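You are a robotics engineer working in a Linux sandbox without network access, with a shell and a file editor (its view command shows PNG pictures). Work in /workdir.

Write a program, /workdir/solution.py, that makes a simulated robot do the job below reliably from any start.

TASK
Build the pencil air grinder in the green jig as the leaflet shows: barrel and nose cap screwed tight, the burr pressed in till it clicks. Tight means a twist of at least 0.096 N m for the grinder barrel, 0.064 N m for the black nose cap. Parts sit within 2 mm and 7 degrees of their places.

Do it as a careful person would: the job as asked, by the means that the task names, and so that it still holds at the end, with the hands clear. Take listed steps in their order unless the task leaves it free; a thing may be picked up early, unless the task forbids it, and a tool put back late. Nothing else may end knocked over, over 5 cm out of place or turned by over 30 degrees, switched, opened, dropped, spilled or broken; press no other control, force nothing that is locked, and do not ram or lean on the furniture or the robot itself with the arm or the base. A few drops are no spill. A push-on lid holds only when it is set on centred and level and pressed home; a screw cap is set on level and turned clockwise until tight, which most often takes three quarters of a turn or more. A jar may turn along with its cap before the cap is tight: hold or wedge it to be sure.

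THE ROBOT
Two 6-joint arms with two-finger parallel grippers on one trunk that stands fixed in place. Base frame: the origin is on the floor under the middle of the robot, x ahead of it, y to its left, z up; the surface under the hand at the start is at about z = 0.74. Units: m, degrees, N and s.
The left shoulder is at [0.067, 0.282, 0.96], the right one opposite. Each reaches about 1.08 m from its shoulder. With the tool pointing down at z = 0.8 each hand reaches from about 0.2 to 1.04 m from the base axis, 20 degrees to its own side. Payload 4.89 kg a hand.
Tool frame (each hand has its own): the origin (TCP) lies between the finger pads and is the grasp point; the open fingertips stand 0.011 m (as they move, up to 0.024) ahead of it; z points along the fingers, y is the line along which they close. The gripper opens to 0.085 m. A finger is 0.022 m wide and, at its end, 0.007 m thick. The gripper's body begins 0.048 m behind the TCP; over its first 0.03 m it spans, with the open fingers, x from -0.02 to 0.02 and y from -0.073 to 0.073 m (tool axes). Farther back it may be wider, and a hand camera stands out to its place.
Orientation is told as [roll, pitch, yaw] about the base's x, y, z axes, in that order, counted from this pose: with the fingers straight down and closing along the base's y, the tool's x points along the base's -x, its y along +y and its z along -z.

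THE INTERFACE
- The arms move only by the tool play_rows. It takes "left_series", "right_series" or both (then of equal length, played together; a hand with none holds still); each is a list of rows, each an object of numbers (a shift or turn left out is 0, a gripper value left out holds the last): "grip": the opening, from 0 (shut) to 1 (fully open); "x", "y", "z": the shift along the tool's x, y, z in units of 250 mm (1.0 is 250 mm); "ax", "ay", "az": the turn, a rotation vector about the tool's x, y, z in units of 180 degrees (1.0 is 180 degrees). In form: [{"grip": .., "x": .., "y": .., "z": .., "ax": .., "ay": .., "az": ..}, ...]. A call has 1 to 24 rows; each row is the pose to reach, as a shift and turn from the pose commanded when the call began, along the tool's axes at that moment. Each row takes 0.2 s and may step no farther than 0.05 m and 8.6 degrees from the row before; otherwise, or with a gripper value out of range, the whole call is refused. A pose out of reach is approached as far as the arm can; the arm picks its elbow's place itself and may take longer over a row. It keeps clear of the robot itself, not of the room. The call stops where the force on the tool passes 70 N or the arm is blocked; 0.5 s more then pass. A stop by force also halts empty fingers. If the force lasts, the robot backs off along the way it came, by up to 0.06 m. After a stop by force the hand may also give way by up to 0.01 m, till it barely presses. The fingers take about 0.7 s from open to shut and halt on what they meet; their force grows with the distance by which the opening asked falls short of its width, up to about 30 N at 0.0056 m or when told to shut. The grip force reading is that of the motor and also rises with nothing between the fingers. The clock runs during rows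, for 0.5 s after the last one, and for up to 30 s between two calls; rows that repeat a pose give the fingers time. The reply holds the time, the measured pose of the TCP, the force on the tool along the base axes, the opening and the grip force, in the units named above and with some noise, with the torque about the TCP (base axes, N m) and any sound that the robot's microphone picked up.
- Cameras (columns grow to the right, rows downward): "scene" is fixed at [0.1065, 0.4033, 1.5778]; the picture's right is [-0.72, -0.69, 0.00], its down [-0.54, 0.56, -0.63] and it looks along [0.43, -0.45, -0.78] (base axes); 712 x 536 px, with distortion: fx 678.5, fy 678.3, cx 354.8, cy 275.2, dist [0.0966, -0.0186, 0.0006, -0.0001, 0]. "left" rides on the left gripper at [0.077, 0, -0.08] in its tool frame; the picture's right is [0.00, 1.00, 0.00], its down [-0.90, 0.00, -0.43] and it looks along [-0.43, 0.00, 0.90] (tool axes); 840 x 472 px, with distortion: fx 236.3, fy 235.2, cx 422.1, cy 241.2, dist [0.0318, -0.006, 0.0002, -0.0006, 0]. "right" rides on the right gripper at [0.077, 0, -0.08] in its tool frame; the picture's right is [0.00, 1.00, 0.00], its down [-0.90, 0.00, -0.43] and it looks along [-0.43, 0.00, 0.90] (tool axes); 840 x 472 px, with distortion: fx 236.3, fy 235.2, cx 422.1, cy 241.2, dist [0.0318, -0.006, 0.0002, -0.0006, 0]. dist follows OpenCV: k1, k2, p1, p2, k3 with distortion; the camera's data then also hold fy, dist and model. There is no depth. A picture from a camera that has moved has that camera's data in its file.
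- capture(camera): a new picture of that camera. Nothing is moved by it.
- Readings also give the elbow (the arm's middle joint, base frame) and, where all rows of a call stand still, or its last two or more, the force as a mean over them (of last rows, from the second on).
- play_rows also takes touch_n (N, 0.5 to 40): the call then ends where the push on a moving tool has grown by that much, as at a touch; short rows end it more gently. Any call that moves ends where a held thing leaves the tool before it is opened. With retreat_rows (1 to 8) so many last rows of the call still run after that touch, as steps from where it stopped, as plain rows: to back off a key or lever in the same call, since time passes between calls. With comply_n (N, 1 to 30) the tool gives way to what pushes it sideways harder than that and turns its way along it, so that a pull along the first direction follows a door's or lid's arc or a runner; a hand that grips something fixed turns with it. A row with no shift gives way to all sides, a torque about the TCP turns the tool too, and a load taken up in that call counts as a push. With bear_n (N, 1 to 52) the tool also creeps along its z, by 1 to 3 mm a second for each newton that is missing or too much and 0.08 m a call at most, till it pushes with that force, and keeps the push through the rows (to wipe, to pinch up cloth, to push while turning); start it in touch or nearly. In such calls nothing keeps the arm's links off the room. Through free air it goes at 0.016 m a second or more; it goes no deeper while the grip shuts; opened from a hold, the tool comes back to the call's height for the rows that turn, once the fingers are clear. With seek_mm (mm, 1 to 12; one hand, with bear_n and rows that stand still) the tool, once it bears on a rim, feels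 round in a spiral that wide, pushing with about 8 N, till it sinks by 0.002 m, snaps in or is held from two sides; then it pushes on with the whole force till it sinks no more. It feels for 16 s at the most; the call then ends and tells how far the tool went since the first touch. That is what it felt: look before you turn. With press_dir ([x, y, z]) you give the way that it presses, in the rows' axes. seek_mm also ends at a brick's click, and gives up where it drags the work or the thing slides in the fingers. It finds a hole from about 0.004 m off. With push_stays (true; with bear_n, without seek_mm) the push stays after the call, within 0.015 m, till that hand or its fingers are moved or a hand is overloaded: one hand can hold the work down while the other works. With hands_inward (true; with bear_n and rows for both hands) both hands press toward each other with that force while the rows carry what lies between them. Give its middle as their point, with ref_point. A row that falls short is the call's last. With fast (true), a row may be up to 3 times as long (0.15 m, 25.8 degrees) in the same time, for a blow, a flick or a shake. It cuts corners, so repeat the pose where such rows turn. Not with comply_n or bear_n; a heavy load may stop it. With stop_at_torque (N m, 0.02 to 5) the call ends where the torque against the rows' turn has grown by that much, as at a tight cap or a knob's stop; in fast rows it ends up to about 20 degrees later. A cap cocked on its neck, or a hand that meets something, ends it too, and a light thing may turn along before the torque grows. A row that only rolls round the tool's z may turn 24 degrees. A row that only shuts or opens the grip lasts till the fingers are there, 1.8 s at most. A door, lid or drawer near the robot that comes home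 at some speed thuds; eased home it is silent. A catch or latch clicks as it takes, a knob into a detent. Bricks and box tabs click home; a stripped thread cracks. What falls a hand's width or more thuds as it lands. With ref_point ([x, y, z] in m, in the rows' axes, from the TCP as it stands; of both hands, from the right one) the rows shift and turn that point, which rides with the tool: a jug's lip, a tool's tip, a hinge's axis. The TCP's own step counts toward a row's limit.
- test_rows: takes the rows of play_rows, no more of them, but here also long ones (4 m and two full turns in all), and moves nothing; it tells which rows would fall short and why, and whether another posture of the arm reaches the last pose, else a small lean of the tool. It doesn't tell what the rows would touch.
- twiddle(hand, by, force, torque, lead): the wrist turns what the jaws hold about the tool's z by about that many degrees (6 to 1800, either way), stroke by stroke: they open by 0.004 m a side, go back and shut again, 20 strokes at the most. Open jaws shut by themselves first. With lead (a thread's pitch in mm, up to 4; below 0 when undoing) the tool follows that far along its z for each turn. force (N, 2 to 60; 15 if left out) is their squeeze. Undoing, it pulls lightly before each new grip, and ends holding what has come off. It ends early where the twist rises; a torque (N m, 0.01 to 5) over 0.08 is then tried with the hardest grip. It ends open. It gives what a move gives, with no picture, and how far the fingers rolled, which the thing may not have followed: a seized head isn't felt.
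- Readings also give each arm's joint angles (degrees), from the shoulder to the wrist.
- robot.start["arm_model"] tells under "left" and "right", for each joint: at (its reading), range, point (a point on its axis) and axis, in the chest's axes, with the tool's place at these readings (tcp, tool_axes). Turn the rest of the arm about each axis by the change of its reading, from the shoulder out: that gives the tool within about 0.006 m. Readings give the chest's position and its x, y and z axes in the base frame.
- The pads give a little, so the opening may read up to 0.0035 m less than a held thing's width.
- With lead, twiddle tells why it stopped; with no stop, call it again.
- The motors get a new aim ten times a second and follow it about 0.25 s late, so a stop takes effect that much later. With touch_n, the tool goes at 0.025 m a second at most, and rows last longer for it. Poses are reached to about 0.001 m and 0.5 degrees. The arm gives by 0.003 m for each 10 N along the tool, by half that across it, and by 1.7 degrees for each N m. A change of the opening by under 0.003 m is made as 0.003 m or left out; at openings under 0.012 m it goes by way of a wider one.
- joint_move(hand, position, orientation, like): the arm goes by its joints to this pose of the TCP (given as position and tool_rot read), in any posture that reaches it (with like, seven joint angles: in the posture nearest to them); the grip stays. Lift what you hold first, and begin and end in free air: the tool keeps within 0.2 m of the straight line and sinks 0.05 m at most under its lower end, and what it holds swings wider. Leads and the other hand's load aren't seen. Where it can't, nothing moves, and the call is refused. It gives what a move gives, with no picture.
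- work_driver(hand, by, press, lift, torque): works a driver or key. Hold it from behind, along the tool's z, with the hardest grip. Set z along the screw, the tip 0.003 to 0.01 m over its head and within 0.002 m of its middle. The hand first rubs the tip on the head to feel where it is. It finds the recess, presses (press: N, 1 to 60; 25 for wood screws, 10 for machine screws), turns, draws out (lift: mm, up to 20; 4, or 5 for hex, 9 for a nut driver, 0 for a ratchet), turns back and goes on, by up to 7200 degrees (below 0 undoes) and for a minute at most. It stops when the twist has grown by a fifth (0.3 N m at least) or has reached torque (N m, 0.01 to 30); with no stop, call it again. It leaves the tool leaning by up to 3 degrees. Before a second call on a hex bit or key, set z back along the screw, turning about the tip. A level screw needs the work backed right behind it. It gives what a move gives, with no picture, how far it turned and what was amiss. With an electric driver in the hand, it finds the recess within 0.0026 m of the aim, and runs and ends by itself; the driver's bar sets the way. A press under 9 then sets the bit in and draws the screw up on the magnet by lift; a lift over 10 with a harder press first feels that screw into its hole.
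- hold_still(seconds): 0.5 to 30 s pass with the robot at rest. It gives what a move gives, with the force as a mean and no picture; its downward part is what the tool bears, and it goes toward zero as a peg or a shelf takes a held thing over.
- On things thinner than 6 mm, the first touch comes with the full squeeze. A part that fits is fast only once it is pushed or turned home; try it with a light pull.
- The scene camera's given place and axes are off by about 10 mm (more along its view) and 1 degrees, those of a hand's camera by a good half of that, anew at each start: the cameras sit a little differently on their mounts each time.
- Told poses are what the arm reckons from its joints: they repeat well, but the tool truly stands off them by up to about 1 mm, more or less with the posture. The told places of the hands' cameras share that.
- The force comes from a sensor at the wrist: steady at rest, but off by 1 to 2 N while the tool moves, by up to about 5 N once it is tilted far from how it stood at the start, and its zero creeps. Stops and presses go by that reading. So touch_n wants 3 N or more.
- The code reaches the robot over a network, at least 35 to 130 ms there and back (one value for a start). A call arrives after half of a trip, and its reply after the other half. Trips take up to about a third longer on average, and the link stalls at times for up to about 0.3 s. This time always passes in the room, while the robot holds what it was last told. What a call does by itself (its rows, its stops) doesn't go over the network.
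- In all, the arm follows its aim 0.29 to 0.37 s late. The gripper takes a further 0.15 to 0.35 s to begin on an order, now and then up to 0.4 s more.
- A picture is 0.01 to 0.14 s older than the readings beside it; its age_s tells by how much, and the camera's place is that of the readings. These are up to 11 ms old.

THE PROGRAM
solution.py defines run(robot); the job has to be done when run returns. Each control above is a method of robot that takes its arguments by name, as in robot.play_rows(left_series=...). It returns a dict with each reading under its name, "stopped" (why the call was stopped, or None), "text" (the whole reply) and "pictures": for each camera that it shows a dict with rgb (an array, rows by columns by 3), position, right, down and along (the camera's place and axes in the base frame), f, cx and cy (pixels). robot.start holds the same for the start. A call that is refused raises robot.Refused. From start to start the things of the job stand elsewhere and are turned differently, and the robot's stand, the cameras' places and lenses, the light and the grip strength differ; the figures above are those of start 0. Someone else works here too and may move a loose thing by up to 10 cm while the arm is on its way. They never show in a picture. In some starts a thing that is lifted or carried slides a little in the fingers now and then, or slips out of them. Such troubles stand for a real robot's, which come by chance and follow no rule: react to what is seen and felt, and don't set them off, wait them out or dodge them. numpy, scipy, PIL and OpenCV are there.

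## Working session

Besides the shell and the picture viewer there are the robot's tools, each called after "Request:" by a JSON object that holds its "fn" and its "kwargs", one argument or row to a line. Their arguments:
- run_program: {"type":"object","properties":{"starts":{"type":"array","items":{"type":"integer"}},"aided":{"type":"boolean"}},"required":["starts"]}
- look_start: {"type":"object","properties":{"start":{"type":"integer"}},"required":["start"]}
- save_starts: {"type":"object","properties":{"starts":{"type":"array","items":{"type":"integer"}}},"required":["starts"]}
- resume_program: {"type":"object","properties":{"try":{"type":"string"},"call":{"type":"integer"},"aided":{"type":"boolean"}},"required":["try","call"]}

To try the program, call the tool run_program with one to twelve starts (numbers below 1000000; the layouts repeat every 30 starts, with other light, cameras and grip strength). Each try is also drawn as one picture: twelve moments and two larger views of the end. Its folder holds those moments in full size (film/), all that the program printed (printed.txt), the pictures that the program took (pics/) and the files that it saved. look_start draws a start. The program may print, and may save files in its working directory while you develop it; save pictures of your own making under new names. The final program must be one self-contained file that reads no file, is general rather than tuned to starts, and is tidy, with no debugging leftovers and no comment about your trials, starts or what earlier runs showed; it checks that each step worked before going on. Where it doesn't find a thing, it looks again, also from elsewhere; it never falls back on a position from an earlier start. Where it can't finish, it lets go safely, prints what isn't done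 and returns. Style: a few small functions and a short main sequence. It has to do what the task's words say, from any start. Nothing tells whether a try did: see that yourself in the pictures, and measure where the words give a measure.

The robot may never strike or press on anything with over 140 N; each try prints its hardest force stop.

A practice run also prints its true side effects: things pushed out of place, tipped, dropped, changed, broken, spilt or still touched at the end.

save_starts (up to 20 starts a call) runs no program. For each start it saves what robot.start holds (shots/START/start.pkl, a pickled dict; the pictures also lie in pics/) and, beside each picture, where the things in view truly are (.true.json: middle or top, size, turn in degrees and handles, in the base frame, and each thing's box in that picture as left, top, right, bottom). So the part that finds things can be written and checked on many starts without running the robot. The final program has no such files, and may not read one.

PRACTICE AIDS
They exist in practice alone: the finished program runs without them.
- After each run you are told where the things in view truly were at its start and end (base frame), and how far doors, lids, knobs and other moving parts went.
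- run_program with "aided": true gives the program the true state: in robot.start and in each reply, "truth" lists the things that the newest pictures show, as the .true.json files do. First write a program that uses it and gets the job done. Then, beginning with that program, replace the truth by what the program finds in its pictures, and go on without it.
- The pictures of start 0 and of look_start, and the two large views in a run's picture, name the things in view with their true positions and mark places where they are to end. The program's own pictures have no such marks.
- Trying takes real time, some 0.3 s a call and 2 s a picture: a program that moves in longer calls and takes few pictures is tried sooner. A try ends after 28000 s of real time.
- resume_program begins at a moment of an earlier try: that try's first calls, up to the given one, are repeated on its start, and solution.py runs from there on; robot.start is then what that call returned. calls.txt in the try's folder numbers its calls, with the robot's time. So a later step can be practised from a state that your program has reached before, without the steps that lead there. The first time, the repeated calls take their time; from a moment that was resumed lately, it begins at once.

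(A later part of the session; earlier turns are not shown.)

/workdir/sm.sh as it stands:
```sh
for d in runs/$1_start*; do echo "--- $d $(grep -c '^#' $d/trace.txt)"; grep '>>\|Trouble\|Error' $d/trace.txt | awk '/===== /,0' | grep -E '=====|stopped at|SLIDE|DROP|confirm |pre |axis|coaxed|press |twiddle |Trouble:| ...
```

Request:
{"fn": "run_program", "kwargs": {
  "starts": [36,37,44,45,57,41,40,47,51,52,53,54],
  "aided": true
}}

```text
start 36: the program ran to its end; ended at 158 s after 65 calls; force stops 0; side effects: none; picture: runs/015_start36/film.png
truly, at the start (base frame, m): inlet stem middle [0.615, -0.165, 0.75], turned 80.0 degrees; green seal middle [0.492, 0.282, 0.763], turned -114.0 degrees; ribbed throttle sleeve middle [0.524, 0.208, 0.771], turned -114.0 degrees; green seal middle [0.447, 0.182, 0.763], turned -114.0 degrees; red end plate middle [0.66, 0.296, 0.747], turned 172.0 degrees; vaned rotor middle [0.502, 0.157, 0.793], turned -114.0 degrees; brass liner middle [0.546, 0.258, 0.775], turned -114.0 degrees; blue-sealed bearing middle [0.472, -0.129, 0.765], turned -94.0 degrees; white silencer middle [0.532, -0.133, 0.768], turned -94.0 degrees; grinder barrel middle [0.525, -0.243, 0.797], turned -94.0 degrees; black nose cap middle [0.465, -0.239, 0.769], turned -94.0 degrees; golden burr middle [0.469, -0.184, 0.772], turned -94.0 degrees; right parts board middle [0.499, -0.186, 0.752], turned -94.0 degrees; leaflet middle [0.752, -0.071, 0.873], turned -90.0 degrees; left parts board middle [0.497, 0.22, 0.752], turned -114.0 degrees
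truly, at the end (base frame, m): inlet stem middle [0.615, -0.165, 0.75], turned 80.0 degrees; green seal middle [0.492, 0.282, 0.763], turned -114.0 degrees; ribbed throttle sleeve middle [0.524, 0.208, 0.771], turned -114.0 degrees; green seal middle [0.447, 0.182, 0.763], turned -114.0 degrees; red end plate middle [0.66, 0.296, 0.747], turned 172.0 degrees; vaned rotor middle [0.502, 0.157, 0.793], turned -114.0 degrees; brass liner middle [0.546, 0.258, 0.775], turned -114.0 degrees; blue-sealed bearing middle [0.472, -0.129, 0.765], turned -94.0 degrees; white silencer middle [0.532, -0.133, 0.768], turned -94.0 degrees; grinder barrel middle [0.525, -0.243, 0.797], turned -94.0 degrees; black nose cap middle [0.465, -0.239, 0.769], turned -94.0 degrees; golden burr middle [0.469, -0.184, 0.772], turned -94.0 degrees; leaflet middle [0.752, -0.071, 0.873], turned -90.0 degrees; right parts board middle [0.499, -0.186, 0.752], turned -94.0 degrees; left parts board middle [0.497, 0.22, 0.752], turned -114.0 degrees

  File "solution.py", line 1064, in try_fitting
    if not take(bench, part):
           ~~~~^^^^^^^^^^^^^
  File "solution.py", line 866, in take
    grasp, opening = choose_grasp(bench, part)
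                     ~~~~~~~~~~~~^^^^^^^^^^^^^
  File "solution.py", line 845, in choose_grasp
    for grasp in grasps(part):
                 ~~~~~~^^^^^^
  File "solution.py", line 833, in grasps
    ways += [(180, -28), (180, -20)] * (part.can_stand and tilt > 60)
            ~~~~~~~~~~~~~~~~~~~~~~~~~^~~~~~~~~~~~~~~~~~~~~~~~~~~~~~~~
TypeError: can't multiply sequence by non-int of type 'numpy.bool'

real 260 cpu 23

start 37: the program ran to its end; ended at 131 s after 63 calls; force stops 0; side effects: none; picture: runs/015_start37/film.png
truly, at the start (base frame, m): inlet stem middle [0.717, -0.046, 0.75], turned 57.0 degrees; green seal middle [0.561, 0.178, 0.763], turned -63.0 degrees; ribbed throttle sleeve middle [0.64, 0.156, 0.771], turned -63.0 degrees; green seal middle [0.611, 0.08, 0.763], turned -63.0 degrees; red end plate middle [0.834, 0.115, 0.747], turned 72.0 degrees; vaned rotor middle [0.665, 0.107, 0.793], turned -63.0 degrees; brass liner middle [0.615, 0.205, 0.775], turned -63.0 degrees; blue-sealed bearing middle [0.771, -0.121, 0.765], turned -122.0 degrees; white silencer middle [0.822, -0.154, 0.768], turned -122.0 degrees; grinder barrel middle [0.763, -0.246, 0.797], turned -122.0 degrees; black nose cap middle [0.712, -0.214, 0.769], turned -122.0 degrees; golden burr middle [0.742, -0.168, 0.772], turned -122.0 degrees; right parts board middle [0.767, -0.184, 0.752], turned -122.0 degrees; left parts board middle [0.613, 0.142, 0.752], turned -63.0 degrees
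truly, at the end (base frame, m): inlet stem middle [0.717, -0.046, 0.75], turned 57.0 degrees; green seal middle [0.561, 0.178, 0.763], turned -63.0 degrees; ribbed throttle sleeve middle [0.64, 0.156, 0.771], turned -63.0 degrees; green seal middle [0.611, 0.08, 0.763], turned -63.0 degrees; red end plate middle [0.834, 0.115, 0.747], turned 72.0 degrees; vaned rotor middle [0.665, 0.107, 0.793], turned -63.0 degrees; brass liner middle [0.615, 0.205, 0.775], turned -63.0 degrees; blue-sealed bearing middle [0.771, -0.121, 0.765], turned -122.0 degrees; white silencer middle [0.822, -0.154, 0.768], turned -122.0 degrees; grinder barrel middle [0.763, -0.246, 0.797], turned -122.0 degrees; black nose cap middle [0.712, -0.214, 0.769], turned -122.0 degrees; golden burr middle [0.742, -0.168, 0.772], turned -122.0 degrees; right parts board middle [0.767, -0.184, 0.752], turned -122.0 degrees; leaflet middle [1.015, 0.037, 0.873], turned -96.0 degrees; left parts board middle [0.613, 0.142, 0.752], turned -63.0 degrees

  File "solution.py", line 1064, in try_fitting
    if not take(bench, part):
           ~~~~^^^^^^^^^^^^^
  File "solution.py", line 866, in take
    grasp, opening = choose_grasp(bench, part)
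                     ~~~~~~~~~~~~^^^^^^^^^^^^^
  File "solution.py", line 845, in choose_grasp
    for grasp in grasps(part):
                 ~~~~~~^^^^^^
  File "solution.py", line 833, in grasps
    ways += [(180, -28), (180, -20)] * (part.can_stand and tilt > 60)
            ~~~~~~~~~~~~~~~~~~~~~~~~~^~~~~~~~~~~~~~~~~~~~~~~~~~~~~~~~
TypeError: can't multiply sequence by non-int of type 'numpy.bool'

real 244 cpu 22

start 44: the program ran to its end; ended at 158 s after 68 calls; force stops 0; side effects: none; picture: runs/015_start44/film.png
truly, at the start (base frame, m): inlet stem middle [0.744, -0.121, 0.75], turned 72.0 degrees; green seal middle [0.568, 0.224, 0.763], turned -88.0 degrees; ribbed throttle sleeve middle [0.63, 0.171, 0.771], turned -88.0 degrees; green seal middle [0.572, 0.114, 0.763], turned -88.0 degrees; red end plate middle [0.703, 0.041, 0.747], turned -122.0 degrees; vaned rotor middle [0.632, 0.116, 0.793], turned -88.0 degrees; brass liner middle [0.628, 0.226, 0.775], turned -88.0 degrees; blue-sealed bearing middle [0.628, -0.164, 0.765], turned -76.0 degrees; white silencer middle [0.686, -0.15, 0.768], turned -76.0 degrees; grinder barrel middle [0.713, -0.256, 0.797], turned -76.0 degrees; black nose cap middle [0.655, -0.271, 0.769], turned -76.0 degrees; golden burr middle [0.641, -0.218, 0.772], turned -76.0 degrees; right parts board middle [0.67, -0.21, 0.752], turned -76.0 degrees; left parts board middle [0.6, 0.17, 0.752], turned -88.0 degrees; leaflet middle [0.963, -0.036, 0.873], turned -104.0 degrees
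truly, at the end (base frame, m): inlet stem middle [0.744, -0.121, 0.75], turned 72.0 degrees; green seal middle [0.568, 0.224, 0.763], turned -88.0 degrees; ribbed throttle sleeve middle [0.63, 0.171, 0.771], turned -88.0 degrees; green seal middle [0.572, 0.114, 0.763], turned -88.0 degrees; red end plate middle [0.703, 0.041, 0.747], turned -122.0 degrees; vaned rotor middle [0.632, 0.116, 0.793], turned -88.0 degrees; brass liner middle [0.628, 0.226, 0.775], turned -88.0 degrees; blue-sealed bearing middle [0.628, -0.164, 0.765], turned -76.0 degrees; white silencer middle [0.686, -0.15, 0.768], turned -76.0 degrees; grinder barrel middle [0.713, -0.256, 0.797], turned -76.0 degrees; black nose cap middle [0.655, -0.271, 0.769], turned -76.0 degrees; golden burr middle [0.641, -0.218, 0.772], turned -76.0 degrees; leaflet middle [0.963, -0.036, 0.873], turned -104.0 degrees; right parts board middle [0.67, -0.21, 0.752], turned -76.0 degrees; left parts board middle [0.6, 0.17, 0.752], turned -88.0 degrees

  File "solution.py", line 1064, in try_fitting
    if not take(bench, part):
           ~~~~^^^^^^^^^^^^^
  File "solution.py", line 866, in take
    grasp, opening = choose_grasp(bench, part)
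                     ~~~~~~~~~~~~^^^^^^^^^^^^^
  File "solution.py", line 845, in choose_grasp
    for grasp in grasps(part):
                 ~~~~~~^^^^^^
  File "solution.py", line 833, in grasps
    ways += [(180, -28), (180, -20)] * (part.can_stand and tilt > 60)
            ~~~~~~~~~~~~~~~~~~~~~~~~~^~~~~~~~~~~~~~~~~~~~~~~~~~~~~~~~
TypeError: can't multiply sequence by non-int of type 'numpy.bool'

real 275 cpu 22

start 45: the program ran to its end; ended at 156 s after 70 calls; force stops 0; side effects: none; picture: runs/015_start45/film.png
truly, at the start (base frame, m): inlet stem middle [0.747, 0.128, 0.754], turned -91.0 degrees; green seal middle [0.679, 0.283, 0.763], turned -82.0 degrees; ribbed throttle sleeve middle [0.746, 0.237, 0.771], turned -82.0 degrees; green seal middle [0.694, 0.174, 0.763], turned -82.0 degrees; red end plate middle [0.812, 0.343, 0.747], turned 137.0 degrees; vaned rotor middle [0.754, 0.182, 0.793], turned -82.0 degrees; brass liner middle [0.739, 0.291, 0.775], turned -82.0 degrees; blue-sealed bearing middle [0.701, -0.124, 0.765], turned -101.0 degrees; white silencer middle [0.76, -0.136, 0.768], turned -101.0 degrees; grinder barrel middle [0.739, -0.244, 0.797], turned -101.0 degrees; black nose cap middle [0.68, -0.232, 0.769], turned -101.0 degrees; golden burr middle [0.691, -0.178, 0.772], turned -101.0 degrees; right parts board middle [0.72, -0.184, 0.752], turned -101.0 degrees; left parts board middle [0.716, 0.233, 0.752], turned -82.0 degrees; leaflet middle [0.951, -0.06, 0.873], turned -99.0 degrees
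truly, at the end (base frame, m): inlet stem middle [0.747, 0.128, 0.754], turned -91.0 degrees; green seal middle [0.679, 0.283, 0.763], turned -82.0 degrees; ribbed throttle sleeve middle [0.746, 0.237, 0.771], turned -82.0 degrees; green seal middle [0.694, 0.174, 0.763], turned -82.0 degrees; red end plate middle [0.812, 0.343, 0.747], turned 137.0 degrees; vaned rotor middle [0.754, 0.182, 0.793], turned -82.0 degrees; brass liner middle [0.739, 0.291, 0.775], turned -82.0 degrees; blue-sealed bearing middle [0.701, -0.124, 0.765], turned -101.0 degrees; white silencer middle [0.76, -0.136, 0.768], turned -101.0 degrees; grinder barrel middle [0.739, -0.244, 0.797], turned -101.0 degrees; black nose cap middle [0.68, -0.232, 0.769], turned -101.0 degrees; golden burr middle [0.691, -0.178, 0.772], turned -101.0 degrees; left parts board middle [0.716, 0.233, 0.752], turned -82.0 degrees; leaflet middle [0.951, -0.06, 0.873], turned -99.0 degrees; right parts board middle [0.72, -0.184, 0.752], turned -101.0 degrees

  File "solution.py", line 1064, in try_fitting
    if not take(bench, part):
           ~~~~^^^^^^^^^^^^^
  File "solution.py", line 866, in take
    grasp, opening = choose_grasp(bench, part)
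                     ~~~~~~~~~~~~^^^^^^^^^^^^^
  File "solution.py", line 845, in choose_grasp
    for grasp in grasps(part):
                 ~~~~~~^^^^^^
  File "solution.py", line 833, in grasps
    ways += [(180, -28), (180, -20)] * (part.can_stand and tilt > 60)
            ~~~~~~~~~~~~~~~~~~~~~~~~~^~~~~~~~~~~~~~~~~~~~~~~~~~~~~~~~
TypeError: can't multiply sequence by non-int of type 'numpy.bool'

real 281 cpu 21

start 57: the program ran to its end; ended at 140 s after 62 calls; force stops 0; side effects: none; picture: runs/015_start57/film.png
truly, at the start (base frame, m): inlet stem middle [0.841, -0.027, 0.75], turned -94.0 degrees; green seal middle [0.624, 0.188, 0.763], turned -71.0 degrees; ribbed throttle sleeve middle [0.699, 0.156, 0.771], turned -71.0 degrees; green seal middle [0.66, 0.084, 0.763], turned -71.0 degrees; red end plate middle [0.822, 0.16, 0.747], turned 153.0 degrees; vaned rotor middle [0.716, 0.104, 0.793], turned -71.0 degrees; brass liner middle [0.681, 0.208, 0.775], turned -71.0 degrees; blue-sealed bearing middle [0.677, -0.16, 0.765], turned -120.0 degrees; white silencer middle [0.729, -0.191, 0.768], turned -120.0 degrees; grinder barrel middle [0.674, -0.286, 0.797], turned -120.0 degrees; black nose cap middle [0.622, -0.255, 0.769], turned -120.0 degrees; golden burr middle [0.65, -0.208, 0.772], turned -120.0 degrees; left parts board middle [0.67, 0.146, 0.752], turned -71.0 degrees; right parts board middle [0.675, -0.223, 0.752], turned -120.0 degrees
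truly, at the end (base frame, m): inlet stem middle [0.841, -0.027, 0.75], turned -94.0 degrees; green seal middle [0.624, 0.188, 0.763], turned -71.0 degrees; ribbed throttle sleeve middle [0.699, 0.156, 0.771], turned -71.0 degrees; green seal middle [0.66, 0.084, 0.763], turned -71.0 degrees; red end plate middle [0.822, 0.16, 0.747], turned 153.0 degrees; vaned rotor middle [0.716, 0.104, 0.793], turned -71.0 degrees; brass liner middle [0.681, 0.208, 0.775], turned -71.0 degrees; blue-sealed bearing middle [0.677, -0.16, 0.765], turned -120.0 degrees; white silencer middle [0.729, -0.191, 0.768], turned -120.0 degrees; grinder barrel middle [0.674, -0.286, 0.797], turned -120.0 degrees; black nose cap middle [0.622, -0.255, 0.769], turned -120.0 degrees; golden burr middle [0.65, -0.208, 0.772], turned -120.0 degrees; leaflet middle [1.022, 0.077, 0.873], turned -95.0 degrees; right parts board middle [0.675, -0.223, 0.752], turned -120.0 degrees; left parts board middle [0.67, 0.146, 0.752], turned -71.0 degrees

  File "solution.py", line 1064, in try_fitting
    if not take(bench, part):
           ~~~~^^^^^^^^^^^^^
  File "solution.py", line 866, in take
    grasp, opening = choose_grasp(bench, part)
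                     ~~~~~~~~~~~~^^^^^^^^^^^^^
  File "solution.py", line 845, in choose_grasp
    for grasp in grasps(part):
                 ~~~~~~^^^^^^
  File "solution.py", line 833, in grasps
    ways += [(180, -28), (180, -20)] * (part.can_stand and tilt > 60)
            ~~~~~~~~~~~~~~~~~~~~~~~~~^~~~~~~~~~~~~~~~~~~~~~~~~~~~~~~~
TypeError: can't multiply sequence by non-int of type 'numpy.bool'

real 232 cpu 23

start 41: the program ran to its end; ended at 203 s after 95 calls; force stops 0; side effects: pg stem is still touched; picture: runs/015_start41/film.png
truly, at the start (base frame, m): inlet stem middle [0.679, 0.114, 0.772], turned 106.0 degrees; green seal middle [0.7, 0.276, 0.763], turned -60.0 degrees; ribbed throttle sleeve middle [0.78, 0.258, 0.771], turned -60.0 degrees; green seal middle [0.755, 0.181, 0.763], turned -60.0 degrees; red end plate middle [0.873, -0.005, 0.747], turned 10.0 degrees; vaned rotor middle [0.807, 0.211, 0.793], turned -60.0 degrees; brass liner middle [0.752, 0.306, 0.775], turned -60.0 degrees; blue-sealed bearing middle [0.66, -0.121, 0.765], turned -124.0 degrees; white silencer middle [0.71, -0.154, 0.768], turned -124.0 degrees; grinder barrel middle [0.649, -0.245, 0.797], turned -124.0 degrees; black nose cap middle [0.599, -0.212, 0.769], turned -124.0 degrees; golden burr middle [0.63, -0.166, 0.772], turned -124.0 degrees; right parts board middle [0.655, -0.183, 0.752], turned -124.0 degrees; left parts board middle [0.754, 0.243, 0.752], turned -60.0 degrees
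truly, at the end (base frame, m): inlet stem middle [0.748, 0.026, 0.806], turned 85.0 degrees; green seal middle [0.7, 0.276, 0.763], turned -60.0 degrees; ribbed throttle sleeve middle [0.78, 0.258, 0.771], turned -60.0 degrees; green seal middle [0.755, 0.181, 0.763], turned -60.0 degrees; vaned rotor middle [0.807, 0.211, 0.793], turned -60.0 degrees; brass liner middle [0.752, 0.306, 0.775], turned -60.0 degrees; blue-sealed bearing middle [0.66, -0.121, 0.765], turned -124.0 degrees; white silencer middle [0.71, -0.154, 0.768], turned -124.0 degrees; grinder barrel middle [0.649, -0.245, 0.797], turned -124.0 degrees; black nose cap middle [0.599, -0.212, 0.769], turned -124.0 degrees; golden burr middle [0.63, -0.166, 0.772], turned -124.0 degrees; left parts board middle [0.754, 0.243, 0.752], turned -60.0 degrees; right parts board middle [0.655, -0.183, 0.752], turned -124.0 degrees; leaflet middle [1.01, -0.005, 0.873], turned -86.0 degrees
~~~^^^
  File "solution.py", line 1104, in run
    fit_part(bench, part)
    ~~~~~~~~^^^^^^^^^^^^^
  File "solution.py", line 1083, in fit_part
    if try_fitting(bench, part):
       ~~~~~~~~~~~^^^^^^^^^^^^^
  File "solution.py", line 1071, in try_fitting
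    if insert(bench):
       ~~~~~~^^^^^^^
  File "solution.py", line 1007, in insert
    for radius, step in [(0, 360), (0.9, 60), (1.8, 45)] + [(2.8, 30)] * (tilt_of(start) > 10)
                                                           ~~~~~~~~~~~~^~~~~~~~~~~~~~~~~~~~~~~
TypeError: can't multiply sequence by non-int of type 'numpy.bool'

real 324 cpu 28

start 40: the program ran to its end; ended at 182 s after 91 calls; force stops 0; side effects: pg stem is still touched; picture: runs/015_start40/film.png
truly, at the start (base frame, m): inlet stem middle [0.596, 0.013, 0.78], turned -116.0 degrees; green seal middle [0.58, 0.215, 0.763], turned -83.0 degrees; ribbed throttle sleeve middle [0.646, 0.168, 0.771], turned -83.0 degrees; green seal middle [0.594, 0.106, 0.763], turned -83.0 degrees; red end plate middle [0.516, 0.18, 0.747], turned -23.0 degrees; vaned rotor middle [0.654, 0.114, 0.793], turned -83.0 degrees; brass liner middle [0.639, 0.223, 0.775], turned -83.0 degrees; blue-sealed bearing middle [0.582, -0.164, 0.765], turned -81.0 degrees; white silencer middle [0.641, -0.155, 0.768], turned -81.0 degrees; grinder barrel middle [0.658, -0.263, 0.797], turned -81.0 degrees; black nose cap middle [0.599, -0.273, 0.769], turned -81.0 degrees; golden burr middle [0.591, -0.218, 0.772], turned -81.0 degrees; right parts board middle [0.62, -0.214, 0.752], turned -81.0 degrees; left parts board middle [0.617, 0.165, 0.752], turned -83.0 degrees; leaflet middle [0.825, -0.005, 0.873], turned -90.0 degrees
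truly, at the end (base frame, m): inlet stem middle [0.598, -0.025, 0.806], turned -123.0 degrees; green seal middle [0.58, 0.215, 0.763], turned -83.0 degrees; ribbed throttle sleeve middle [0.646, 0.168, 0.771], turned -83.0 degrees; green seal middle [0.594, 0.106, 0.763], turned -83.0 degrees; red end plate middle [0.516, 0.18, 0.747], turned -23.0 degrees; vaned rotor middle [0.654, 0.114, 0.793], turned -83.0 degrees; brass liner middle [0.639, 0.223, 0.775], turned -83.0 degrees; blue-sealed bearing middle [0.582, -0.164, 0.765], turned -81.0 degrees; white silencer middle [0.641, -0.155, 0.768], turned -81.0 degrees; grinder barrel middle [0.658, -0.263, 0.797], turned -81.0 degrees; black nose cap middle [0.599, -0.273, 0.769], turned -81.0 degrees; golden burr middle [0.591, -0.218, 0.772], turned -81.0 degrees; right parts board middle [0.62, -0.214, 0.752], turned -81.0 degrees; left parts board middle [0.617, 0.165, 0.752], turned -83.0 degrees; leaflet middle [0.825, -0.005, 0.873], turned -90.0 degrees
~~~^^^
  File "solution.py", line 1104, in run
    fit_part(bench, part)
    ~~~~~~~~^^^^^^^^^^^^^
  File "solution.py", line 1083, in fit_part
    if try_fitting(bench, part):
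       ~~~~~~~~~~~^^^^^^^^^^^^^
  File "solution.py", line 1071, in try_fitting
    if insert(bench):
       ~~~~~~^^^^^^^
  File "solution.py", line 1007, in insert
    for radius, step in [(0, 360), (0.9, 60), (1.8, 45)] + [(2.8, 30)] * (tilt_of(start) > 10)
                                                           ~~~~~~~~~~~~^~~~~~~~~~~~~~~~~~~~~~~
TypeError: can't multiply sequence by non-int of type 'numpy.bool'

real 315 cpu 27

start 47: the program ran to its end; ended at 144 s after 71 calls; force stops 0; side effects: pg stem is still touched; picture: runs/015_start47/film.png
truly, at the start (base frame, m): inlet stem middle [0.553, 0.073, 0.78], turned 160.0 degrees; green seal middle [0.428, 0.304, 0.763], turned -121.0 degrees; ribbed throttle sleeve middle [0.45, 0.226, 0.771], turned -121.0 degrees; green seal middle [0.371, 0.21, 0.763], turned -121.0 degrees; red end plate middle [0.46, -0.02, 0.747], turned 23.0 degrees; vaned rotor middle [0.422, 0.179, 0.793], turned -121.0 degrees; brass liner middle [0.479, 0.273, 0.775], turned -121.0 degrees; blue-sealed bearing middle [0.414, -0.169, 0.765], turned -53.0 degrees; white silencer middle [0.462, -0.133, 0.768], turned -53.0 degrees; grinder barrel middle [0.529, -0.22, 0.797], turned -53.0 degrees; black nose cap middle [0.481, -0.257, 0.769], turned -53.0 degrees; golden burr middle [0.448, -0.213, 0.772], turned -53.0 degrees; right parts board middle [0.472, -0.195, 0.752], turned -53.0 degrees; leaflet middle [0.827, -0.007, 0.873], turned -94.0 degrees; left parts board middle [0.425, 0.242, 0.752], turned -121.0 degrees
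truly, at the end (base frame, m): inlet stem middle [0.548, 0.025, 0.806], turned 160.0 degrees; green seal middle [0.428, 0.304, 0.763], turned -121.0 degrees; ribbed throttle sleeve middle [0.45, 0.226, 0.771], turned -121.0 degrees; green seal middle [0.371, 0.21, 0.763], turned -121.0 degrees; red end plate middle [0.46, -0.02, 0.747], turned 23.0 degrees; vaned rotor middle [0.422, 0.179, 0.793], turned -121.0 degrees; brass liner middle [0.479, 0.273, 0.775], turned -121.0 degrees; blue-sealed bearing middle [0.414, -0.169, 0.765], turned -53.0 degrees; white silencer middle [0.462, -0.133, 0.768], turned -53.0 degrees; grinder barrel middle [0.529, -0.22, 0.797], turned -53.0 degrees; black nose cap middle [0.481, -0.257, 0.769], turned -53.0 degrees; golden burr middle [0.448, -0.213, 0.772], turned -53.0 degrees; right parts board middle [0.472, -0.195, 0.752], turned -53.0 degrees; left parts board middle [0.425, 0.242, 0.752], turned -121.0 degrees; leaflet middle [0.827, -0.007, 0.873], turned -94.0 degrees
~~~^^^
  File "solution.py", line 1104, in run
    fit_part(bench, part)
    ~~~~~~~~^^^^^^^^^^^^^
  File "solution.py", line 1083, in fit_part
    if try_fitting(bench, part):
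       ~~~~~~~~~~~^^^^^^^^^^^^^
  File "solution.py", line 1071, in try_fitting
    if insert(bench):
       ~~~~~~^^^^^^^
  File "solution.py", line 1007, in insert
    for radius, step in [(0, 360), (0.9, 60), (1.8, 45)] + [(2.8, 30)] * (tilt_of(start) > 10)
                                                           ~~~~~~~~~~~~^~~~~~~~~~~~~~~~~~~~~~~
TypeError: can't multiply sequence by non-int of type 'numpy.bool'

real 276 cpu 21

start 51: the program ran to its end; ended at 212 s after 100 calls; force stops 0; side effects: pg stem is still touched; picture: runs/015_start51/film.png
truly, at the start (base frame, m): inlet stem middle [0.725, -0.216, 0.772], turned 123.0 degrees; green seal middle [0.524, 0.271, 0.763], turned -105.0 degrees; ribbed throttle sleeve middle [0.568, 0.202, 0.771], turned -105.0 degrees; green seal middle [0.496, 0.164, 0.763], turned -105.0 degrees; red end plate middle [0.616, 0.358, 0.747], turned -37.0 degrees; vaned rotor middle [0.554, 0.149, 0.793], turned -105.0 degrees; brass liner middle [0.582, 0.256, 0.775], turned -105.0 degrees; blue-sealed bearing middle [0.553, -0.118, 0.765], turned -63.0 degrees; white silencer middle [0.607, -0.091, 0.768], turned -63.0 degrees; grinder barrel middle [0.656, -0.189, 0.797], turned -63.0 degrees; black nose cap middle [0.603, -0.216, 0.769], turned -63.0 degrees; golden burr middle [0.578, -0.167, 0.772], turned -63.0 degrees; left parts board middle [0.539, 0.21, 0.752], turned -105.0 degrees; leaflet middle [0.865, 0.151, 0.873], turned -97.0 degrees; right parts board middle [0.605, -0.154, 0.752], turned -63.0 degrees
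truly, at the end (base frame, m): inlet stem middle [0.598, 0.025, 0.806], turned 124.0 degrees; green seal middle [0.524, 0.271, 0.763], turned -105.0 degrees; ribbed throttle sleeve middle [0.568, 0.202, 0.771], turned -105.0 degrees; green seal middle [0.496, 0.164, 0.763], turned -105.0 degrees; red end plate middle [0.616, 0.358, 0.747], turned -37.0 degrees; vaned rotor middle [0.554, 0.149, 0.793], turned -105.0 degrees; brass liner middle [0.582, 0.256, 0.775], turned -105.0 degrees; blue-sealed bearing middle [0.553, -0.118, 0.765], turned -63.0 degrees; white silencer middle [0.607, -0.091, 0.768], turned -63.0 degrees; grinder barrel middle [0.656, -0.189, 0.797], turned -63.0 degrees; black nose cap middle [0.603, -0.216, 0.769], turned -63.0 degrees; golden burr middle [0.578, -0.167, 0.772], turned -63.0 degrees; right parts board middle [0.605, -0.154, 0.752], turned -63.0 degrees; left parts board middle [0.539, 0.21, 0.752], turned -105.0 degrees; leaflet middle [0.865, 0.151, 0.873], turned -97.0 degrees
~~~^^^
  File "solution.py", line 1104, in run
    fit_part(bench, part)
    ~~~~~~~~^^^^^^^^^^^^^
  File "solution.py", line 1083, in fit_part
    if try_fitting(bench, part):
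       ~~~~~~~~~~~^^^^^^^^^^^^^
  File "solution.py", line 1071, in try_fitting
    if insert(bench):
       ~~~~~~^^^^^^^
  File "solution.py", line 1007, in insert
    for radius, step in [(0, 360), (0.9, 60), (1.8, 45)] + [(2.8, 30)] * (tilt_of(start) > 10)
                                                           ~~~~~~~~~~~~^~~~~~~~~~~~~~~~~~~~~~~
TypeError: can't multiply sequence by non-int of type 'numpy.bool'

real 358 cpu 26

start 52: the program ran to its end; ended at 158 s after 79 calls; force stops 0; side effects: none; picture: runs/015_start52/film.png
truly, at the start (base frame, m): inlet stem middle [0.488, -0.045, 0.772], turned -153.0 degrees; green seal middle [0.591, 0.29, 0.763], turned -120.0 degrees; ribbed throttle sleeve middle [0.616, 0.212, 0.771], turned -120.0 degrees; green seal middle [0.536, 0.194, 0.763], turned -120.0 degrees; red end plate middle [0.549, 0.052, 0.747], turned 79.0 degrees; vaned rotor middle [0.588, 0.164, 0.793], turned -120.0 degrees; brass liner middle [0.643, 0.26, 0.775], turned -120.0 degrees; blue-sealed bearing middle [0.515, -0.115, 0.765], turned -90.0 degrees; white silencer middle [0.575, -0.115, 0.768], turned -90.0 degrees; grinder barrel middle [0.576, -0.225, 0.797], turned -90.0 degrees; black nose cap middle [0.516, -0.225, 0.769], turned -90.0 degrees; golden burr middle [0.515, -0.17, 0.772], turned -90.0 degrees; left parts board middle [0.589, 0.227, 0.752], turned -120.0 degrees; right parts board middle [0.545, -0.17, 0.752], turned -90.0 degrees; leaflet middle [0.863, 0.035, 0.873], turned -108.0 degrees
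truly, at the end (base frame, m): inlet stem middle [0.475, -0.032, 0.75], turned -46.0 degrees; green seal middle [0.591, 0.29, 0.763], turned -120.0 degrees; ribbed throttle sleeve middle [0.616, 0.212, 0.771], turned -120.0 degrees; green seal middle [0.536, 0.194, 0.763], turned -120.0 degrees; red end plate middle [0.549, 0.052, 0.747], turned 79.0 degrees; vaned rotor middle [0.588, 0.164, 0.793], turned -120.0 degrees; brass liner middle [0.643, 0.26, 0.775], turned -120.0 degrees; blue-sealed bearing middle [0.515, -0.115, 0.765], turned -89.0 degrees; white silencer middle [0.575, -0.115, 0.768], turned -89.0 degrees; grinder barrel middle [0.576, -0.225, 0.797], turned -89.0 degrees; black nose cap middle [0.516, -0.226, 0.769], turned -89.0 degrees; golden burr middle [0.515, -0.171, 0.772], turned -89.0 degrees; right parts board middle [0.545, -0.17, 0.752], turned -89.0 degrees; left parts board middle [0.589, 0.227, 0.752], turned -120.0 degrees; leaflet middle [0.863, 0.035, 0.873], turned -108.0 degrees

  File "solution.py", line 1064, in try_fitting
    if not take(bench, part):
           ~~~~^^^^^^^^^^^^^
  File "solution.py", line 866, in take
    grasp, opening = choose_grasp(bench, part)
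                     ~~~~~~~~~~~~^^^^^^^^^^^^^
  File "solution.py", line 845, in choose_grasp
    for grasp in grasps(part):
                 ~~~~~~^^^^^^
  File "solution.py", line 833, in grasps
    ways += [(180, -28), (180, -20)] * (part.can_stand and tilt > 60)
            ~~~~~~~~~~~~~~~~~~~~~~~~~^~~~~~~~~~~~~~~~~~~~~~~~~~~~~~~~
TypeError: can't multiply sequence by non-int of type 'numpy.bool'

real 269 cpu 26

start 53: the program ran to its end; ended at 209 s after 97 calls; force stops 0; side effects: none; picture: runs/015_start53/film.png
truly, at the start (base frame, m): inlet stem middle [0.521, -0.166, 0.772], turned 174.0 degrees; green seal middle [0.514, 0.246, 0.763], turned -118.0 degrees; ribbed throttle sleeve middle [0.541, 0.17, 0.771], turned -118.0 degrees; green seal middle [0.462, 0.15, 0.763], turned -118.0 degrees; red end plate middle [0.592, 0.002, 0.747], turned -37.0 degrees; vaned rotor middle [0.515, 0.121, 0.793], turned -118.0 degrees; brass liner middle [0.567, 0.218, 0.775], turned -118.0 degrees; blue-sealed bearing middle [0.579, -0.086, 0.765], turned -87.0 degrees; white silencer middle [0.639, -0.083, 0.768], turned -87.0 degrees; grinder barrel middle [0.645, -0.193, 0.797], turned -87.0 degrees; black nose cap middle [0.585, -0.196, 0.769], turned -87.0 degrees; golden burr middle [0.582, -0.141, 0.772], turned -87.0 degrees; leaflet middle [0.84, 0.116, 0.873], turned -93.0 degrees; right parts board middle [0.612, -0.14, 0.752], turned -87.0 degrees; left parts board middle [0.515, 0.184, 0.752], turned -118.0 degrees
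truly, at the end (base frame, m): inlet stem middle [0.464, -0.034, 0.75], turned 174.0 degrees; green seal middle [0.514, 0.246, 0.763], turned -118.0 degrees; ribbed throttle sleeve middle [0.541, 0.17, 0.771], turned -118.0 degrees; green seal middle [0.462, 0.15, 0.763], turned -118.0 degrees; red end plate middle [0.592, 0.002, 0.747], turned -37.0 degrees; vaned rotor middle [0.515, 0.121, 0.793], turned -118.0 degrees; brass liner middle [0.567, 0.218, 0.775], turned -118.0 degrees; blue-sealed bearing middle [0.579, -0.087, 0.765], turned -85.0 degrees; white silencer middle [0.639, -0.083, 0.768], turned -87.0 degrees; grinder barrel middle [0.645, -0.193, 0.797], turned -87.0 degrees; black nose cap middle [0.585, -0.196, 0.769], turned -87.0 degrees; golden burr middle [0.582, -0.141, 0.772], turned -87.0 degrees; right parts board middle [0.612, -0.14, 0.752], turned -87.0 degrees; left parts board middle [0.515, 0.184, 0.752], turned -118.0 degrees; leaflet middle [0.84, 0.116, 0.873], turned -93.0 degrees

  File "solution.py", line 1064, in try_fitting
    if not take(bench, part):
           ~~~~^^^^^^^^^^^^^
  File "solution.py", line 866, in take
    grasp, opening = choose_grasp(bench, part)
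                     ~~~~~~~~~~~~^^^^^^^^^^^^^
  File "solution.py", line 845, in choose_grasp
    for grasp in grasps(part):
                 ~~~~~~^^^^^^
  File "solution.py", line 833, in grasps
    ways += [(180, -28), (180, -20)] * (part.can_stand and tilt > 60)
            ~~~~~~~~~~~~~~~~~~~~~~~~~^~~~~~~~~~~~~~~~~~~~~~~~~~~~~~~~
TypeError: can't multiply sequence by non-int of type 'numpy.bool'

real 338 cpu 26

start 54: the program ran to its end; ended at 169 s after 80 calls; force stops 0; side effects: pg stem is still touched; picture: runs/015_start54/film.png
truly, at the start (base frame, m): inlet stem middle [0.675, -0.203, 0.772], turned -152.0 degrees; green seal middle [0.636, 0.279, 0.763], turned -119.0 degrees; ribbed throttle sleeve middle [0.662, 0.201, 0.771], turned -119.0 degrees; green seal middle [0.582, 0.182, 0.763], turned -119.0 degrees; red end plate middle [0.518, -0.04, 0.747], turned -56.0 degrees; vaned rotor middle [0.635, 0.153, 0.793], turned -119.0 degrees; brass liner middle [0.688, 0.25, 0.775], turned -119.0 degrees; blue-sealed bearing middle [0.44, -0.182, 0.765], turned -83.0 degrees; white silencer middle [0.499, -0.174, 0.768], turned -83.0 degrees; grinder barrel middle [0.513, -0.283, 0.797], turned -83.0 degrees; black nose cap middle [0.454, -0.291, 0.769], turned -83.0 degrees; golden burr middle [0.447, -0.236, 0.772], turned -83.0 degrees; right parts board middle [0.476, -0.232, 0.752], turned -83.0 degrees; left parts board middle [0.635, 0.216, 0.752], turned -119.0 degrees; leaflet middle [0.854, -0.141, 0.873], turned -88.0 degrees
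truly, at the end (base frame, m): inlet stem middle [0.598, -0.025, 0.806], turned -152.0 degrees; green seal middle [0.636, 0.279, 0.763], turned -119.0 degrees; ribbed throttle sleeve middle [0.662, 0.201, 0.771], turned -119.0 degrees; green seal middle [0.582, 0.182, 0.763], turned -119.0 degrees; red end plate middle [0.518, -0.04, 0.747], turned -56.0 degrees; vaned rotor middle [0.635, 0.153, 0.793], turned -119.0 degrees; brass liner middle [0.688, 0.25, 0.775], turned -119.0 degrees; blue-sealed bearing middle [0.44, -0.182, 0.765], turned -83.0 degrees; white silencer middle [0.499, -0.174, 0.768], turned -83.0 degrees; grinder barrel middle [0.513, -0.283, 0.797], turned -83.0 degrees; black nose cap middle [0.454, -0.291, 0.769], turned -83.0 degrees; golden burr middle [0.447, -0.236, 0.772], turned -83.0 degrees; right parts board middle [0.476, -0.232, 0.752], turned -83.0 degrees; left parts board middle [0.635, 0.216, 0.752], turned -119.0 degrees; leaflet middle [0.854, -0.141, 0.873], turned -88.0 degrees
~~~^^^
  File "solution.py", line 1104, in run
    fit_part(bench, part)
    ~~~~~~~~^^^^^^^^^^^^^
  File "solution.py", line 1083, in fit_part
    if try_fitting(bench, part):
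       ~~~~~~~~~~~^^^^^^^^^^^^^
  File "solution.py", line 1071, in try_fitting
    if insert(bench):
       ~~~~~~^^^^^^^
  File "solution.py", line 1007, in insert
    for radius, step in [(0, 360), (0.9, 60), (1.8, 45)] + [(2.8, 30)] * (tilt_of(start) > 10)
                                                           ~~~~~~~~~~~~^~~~~~~~~~~~~~~~~~~~~~~
TypeError: can't multiply sequence by non-int of type 'numpy.bool'

real 290 cpu 21
```

```bash
cd /workdir && sh sm.sh 015 0.45
```

```text
--- runs/015_start36 65
 | inlet: TypeError:can'tmultiplysequencebynon-intoftype'numpy.bool'
--- runs/015_start37 63
 | inlet: TypeError:can'tmultiplysequencebynon-intoftype'numpy.bool'
--- runs/015_start40 91
 | inlet: DROPPED R TypeError:can'tmultiplysequencebynon-intoftype'numpy.bool'
--- runs/015_start41 95
 | inlet: DROPPED R TypeError:can'tmultiplysequencebynon-intoftype'numpy.bool'
--- runs/015_start44 68
 | inlet: TypeError:can'tmultiplysequencebynon-intoftype'numpy.bool'
--- runs/015_start45 70
 | inlet: TypeError:can'tmultiplysequencebynon-intoftype'numpy.bool'
--- runs/015_start47 71
 | inlet: TypeError:can'tmultiplysequencebynon-intoftype'numpy.bool'
--- runs/015_start51 100
 | inlet: DROPPED R TypeError:can'tmultiplysequencebynon-intoftype'numpy.bool'
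--- runs/015_start52 79
 | inlet: DROPPED R TypeError:can'tmultiplysequencebynon-intoftype'numpy.bool'
--- runs/015_start53 97
 | inlet: DROPPED R TypeError:can'tmultiplysequencebynon-intoftype'numpy.bool'
--- runs/015_start54 80
 | inlet: TypeError:can'tmultiplysequencebynon-intoftype'numpy.bool'
--- runs/015_start57 62
 | inlet: TypeError:can'tmultiplysequencebynon-intoftype'numpy.bool'
```

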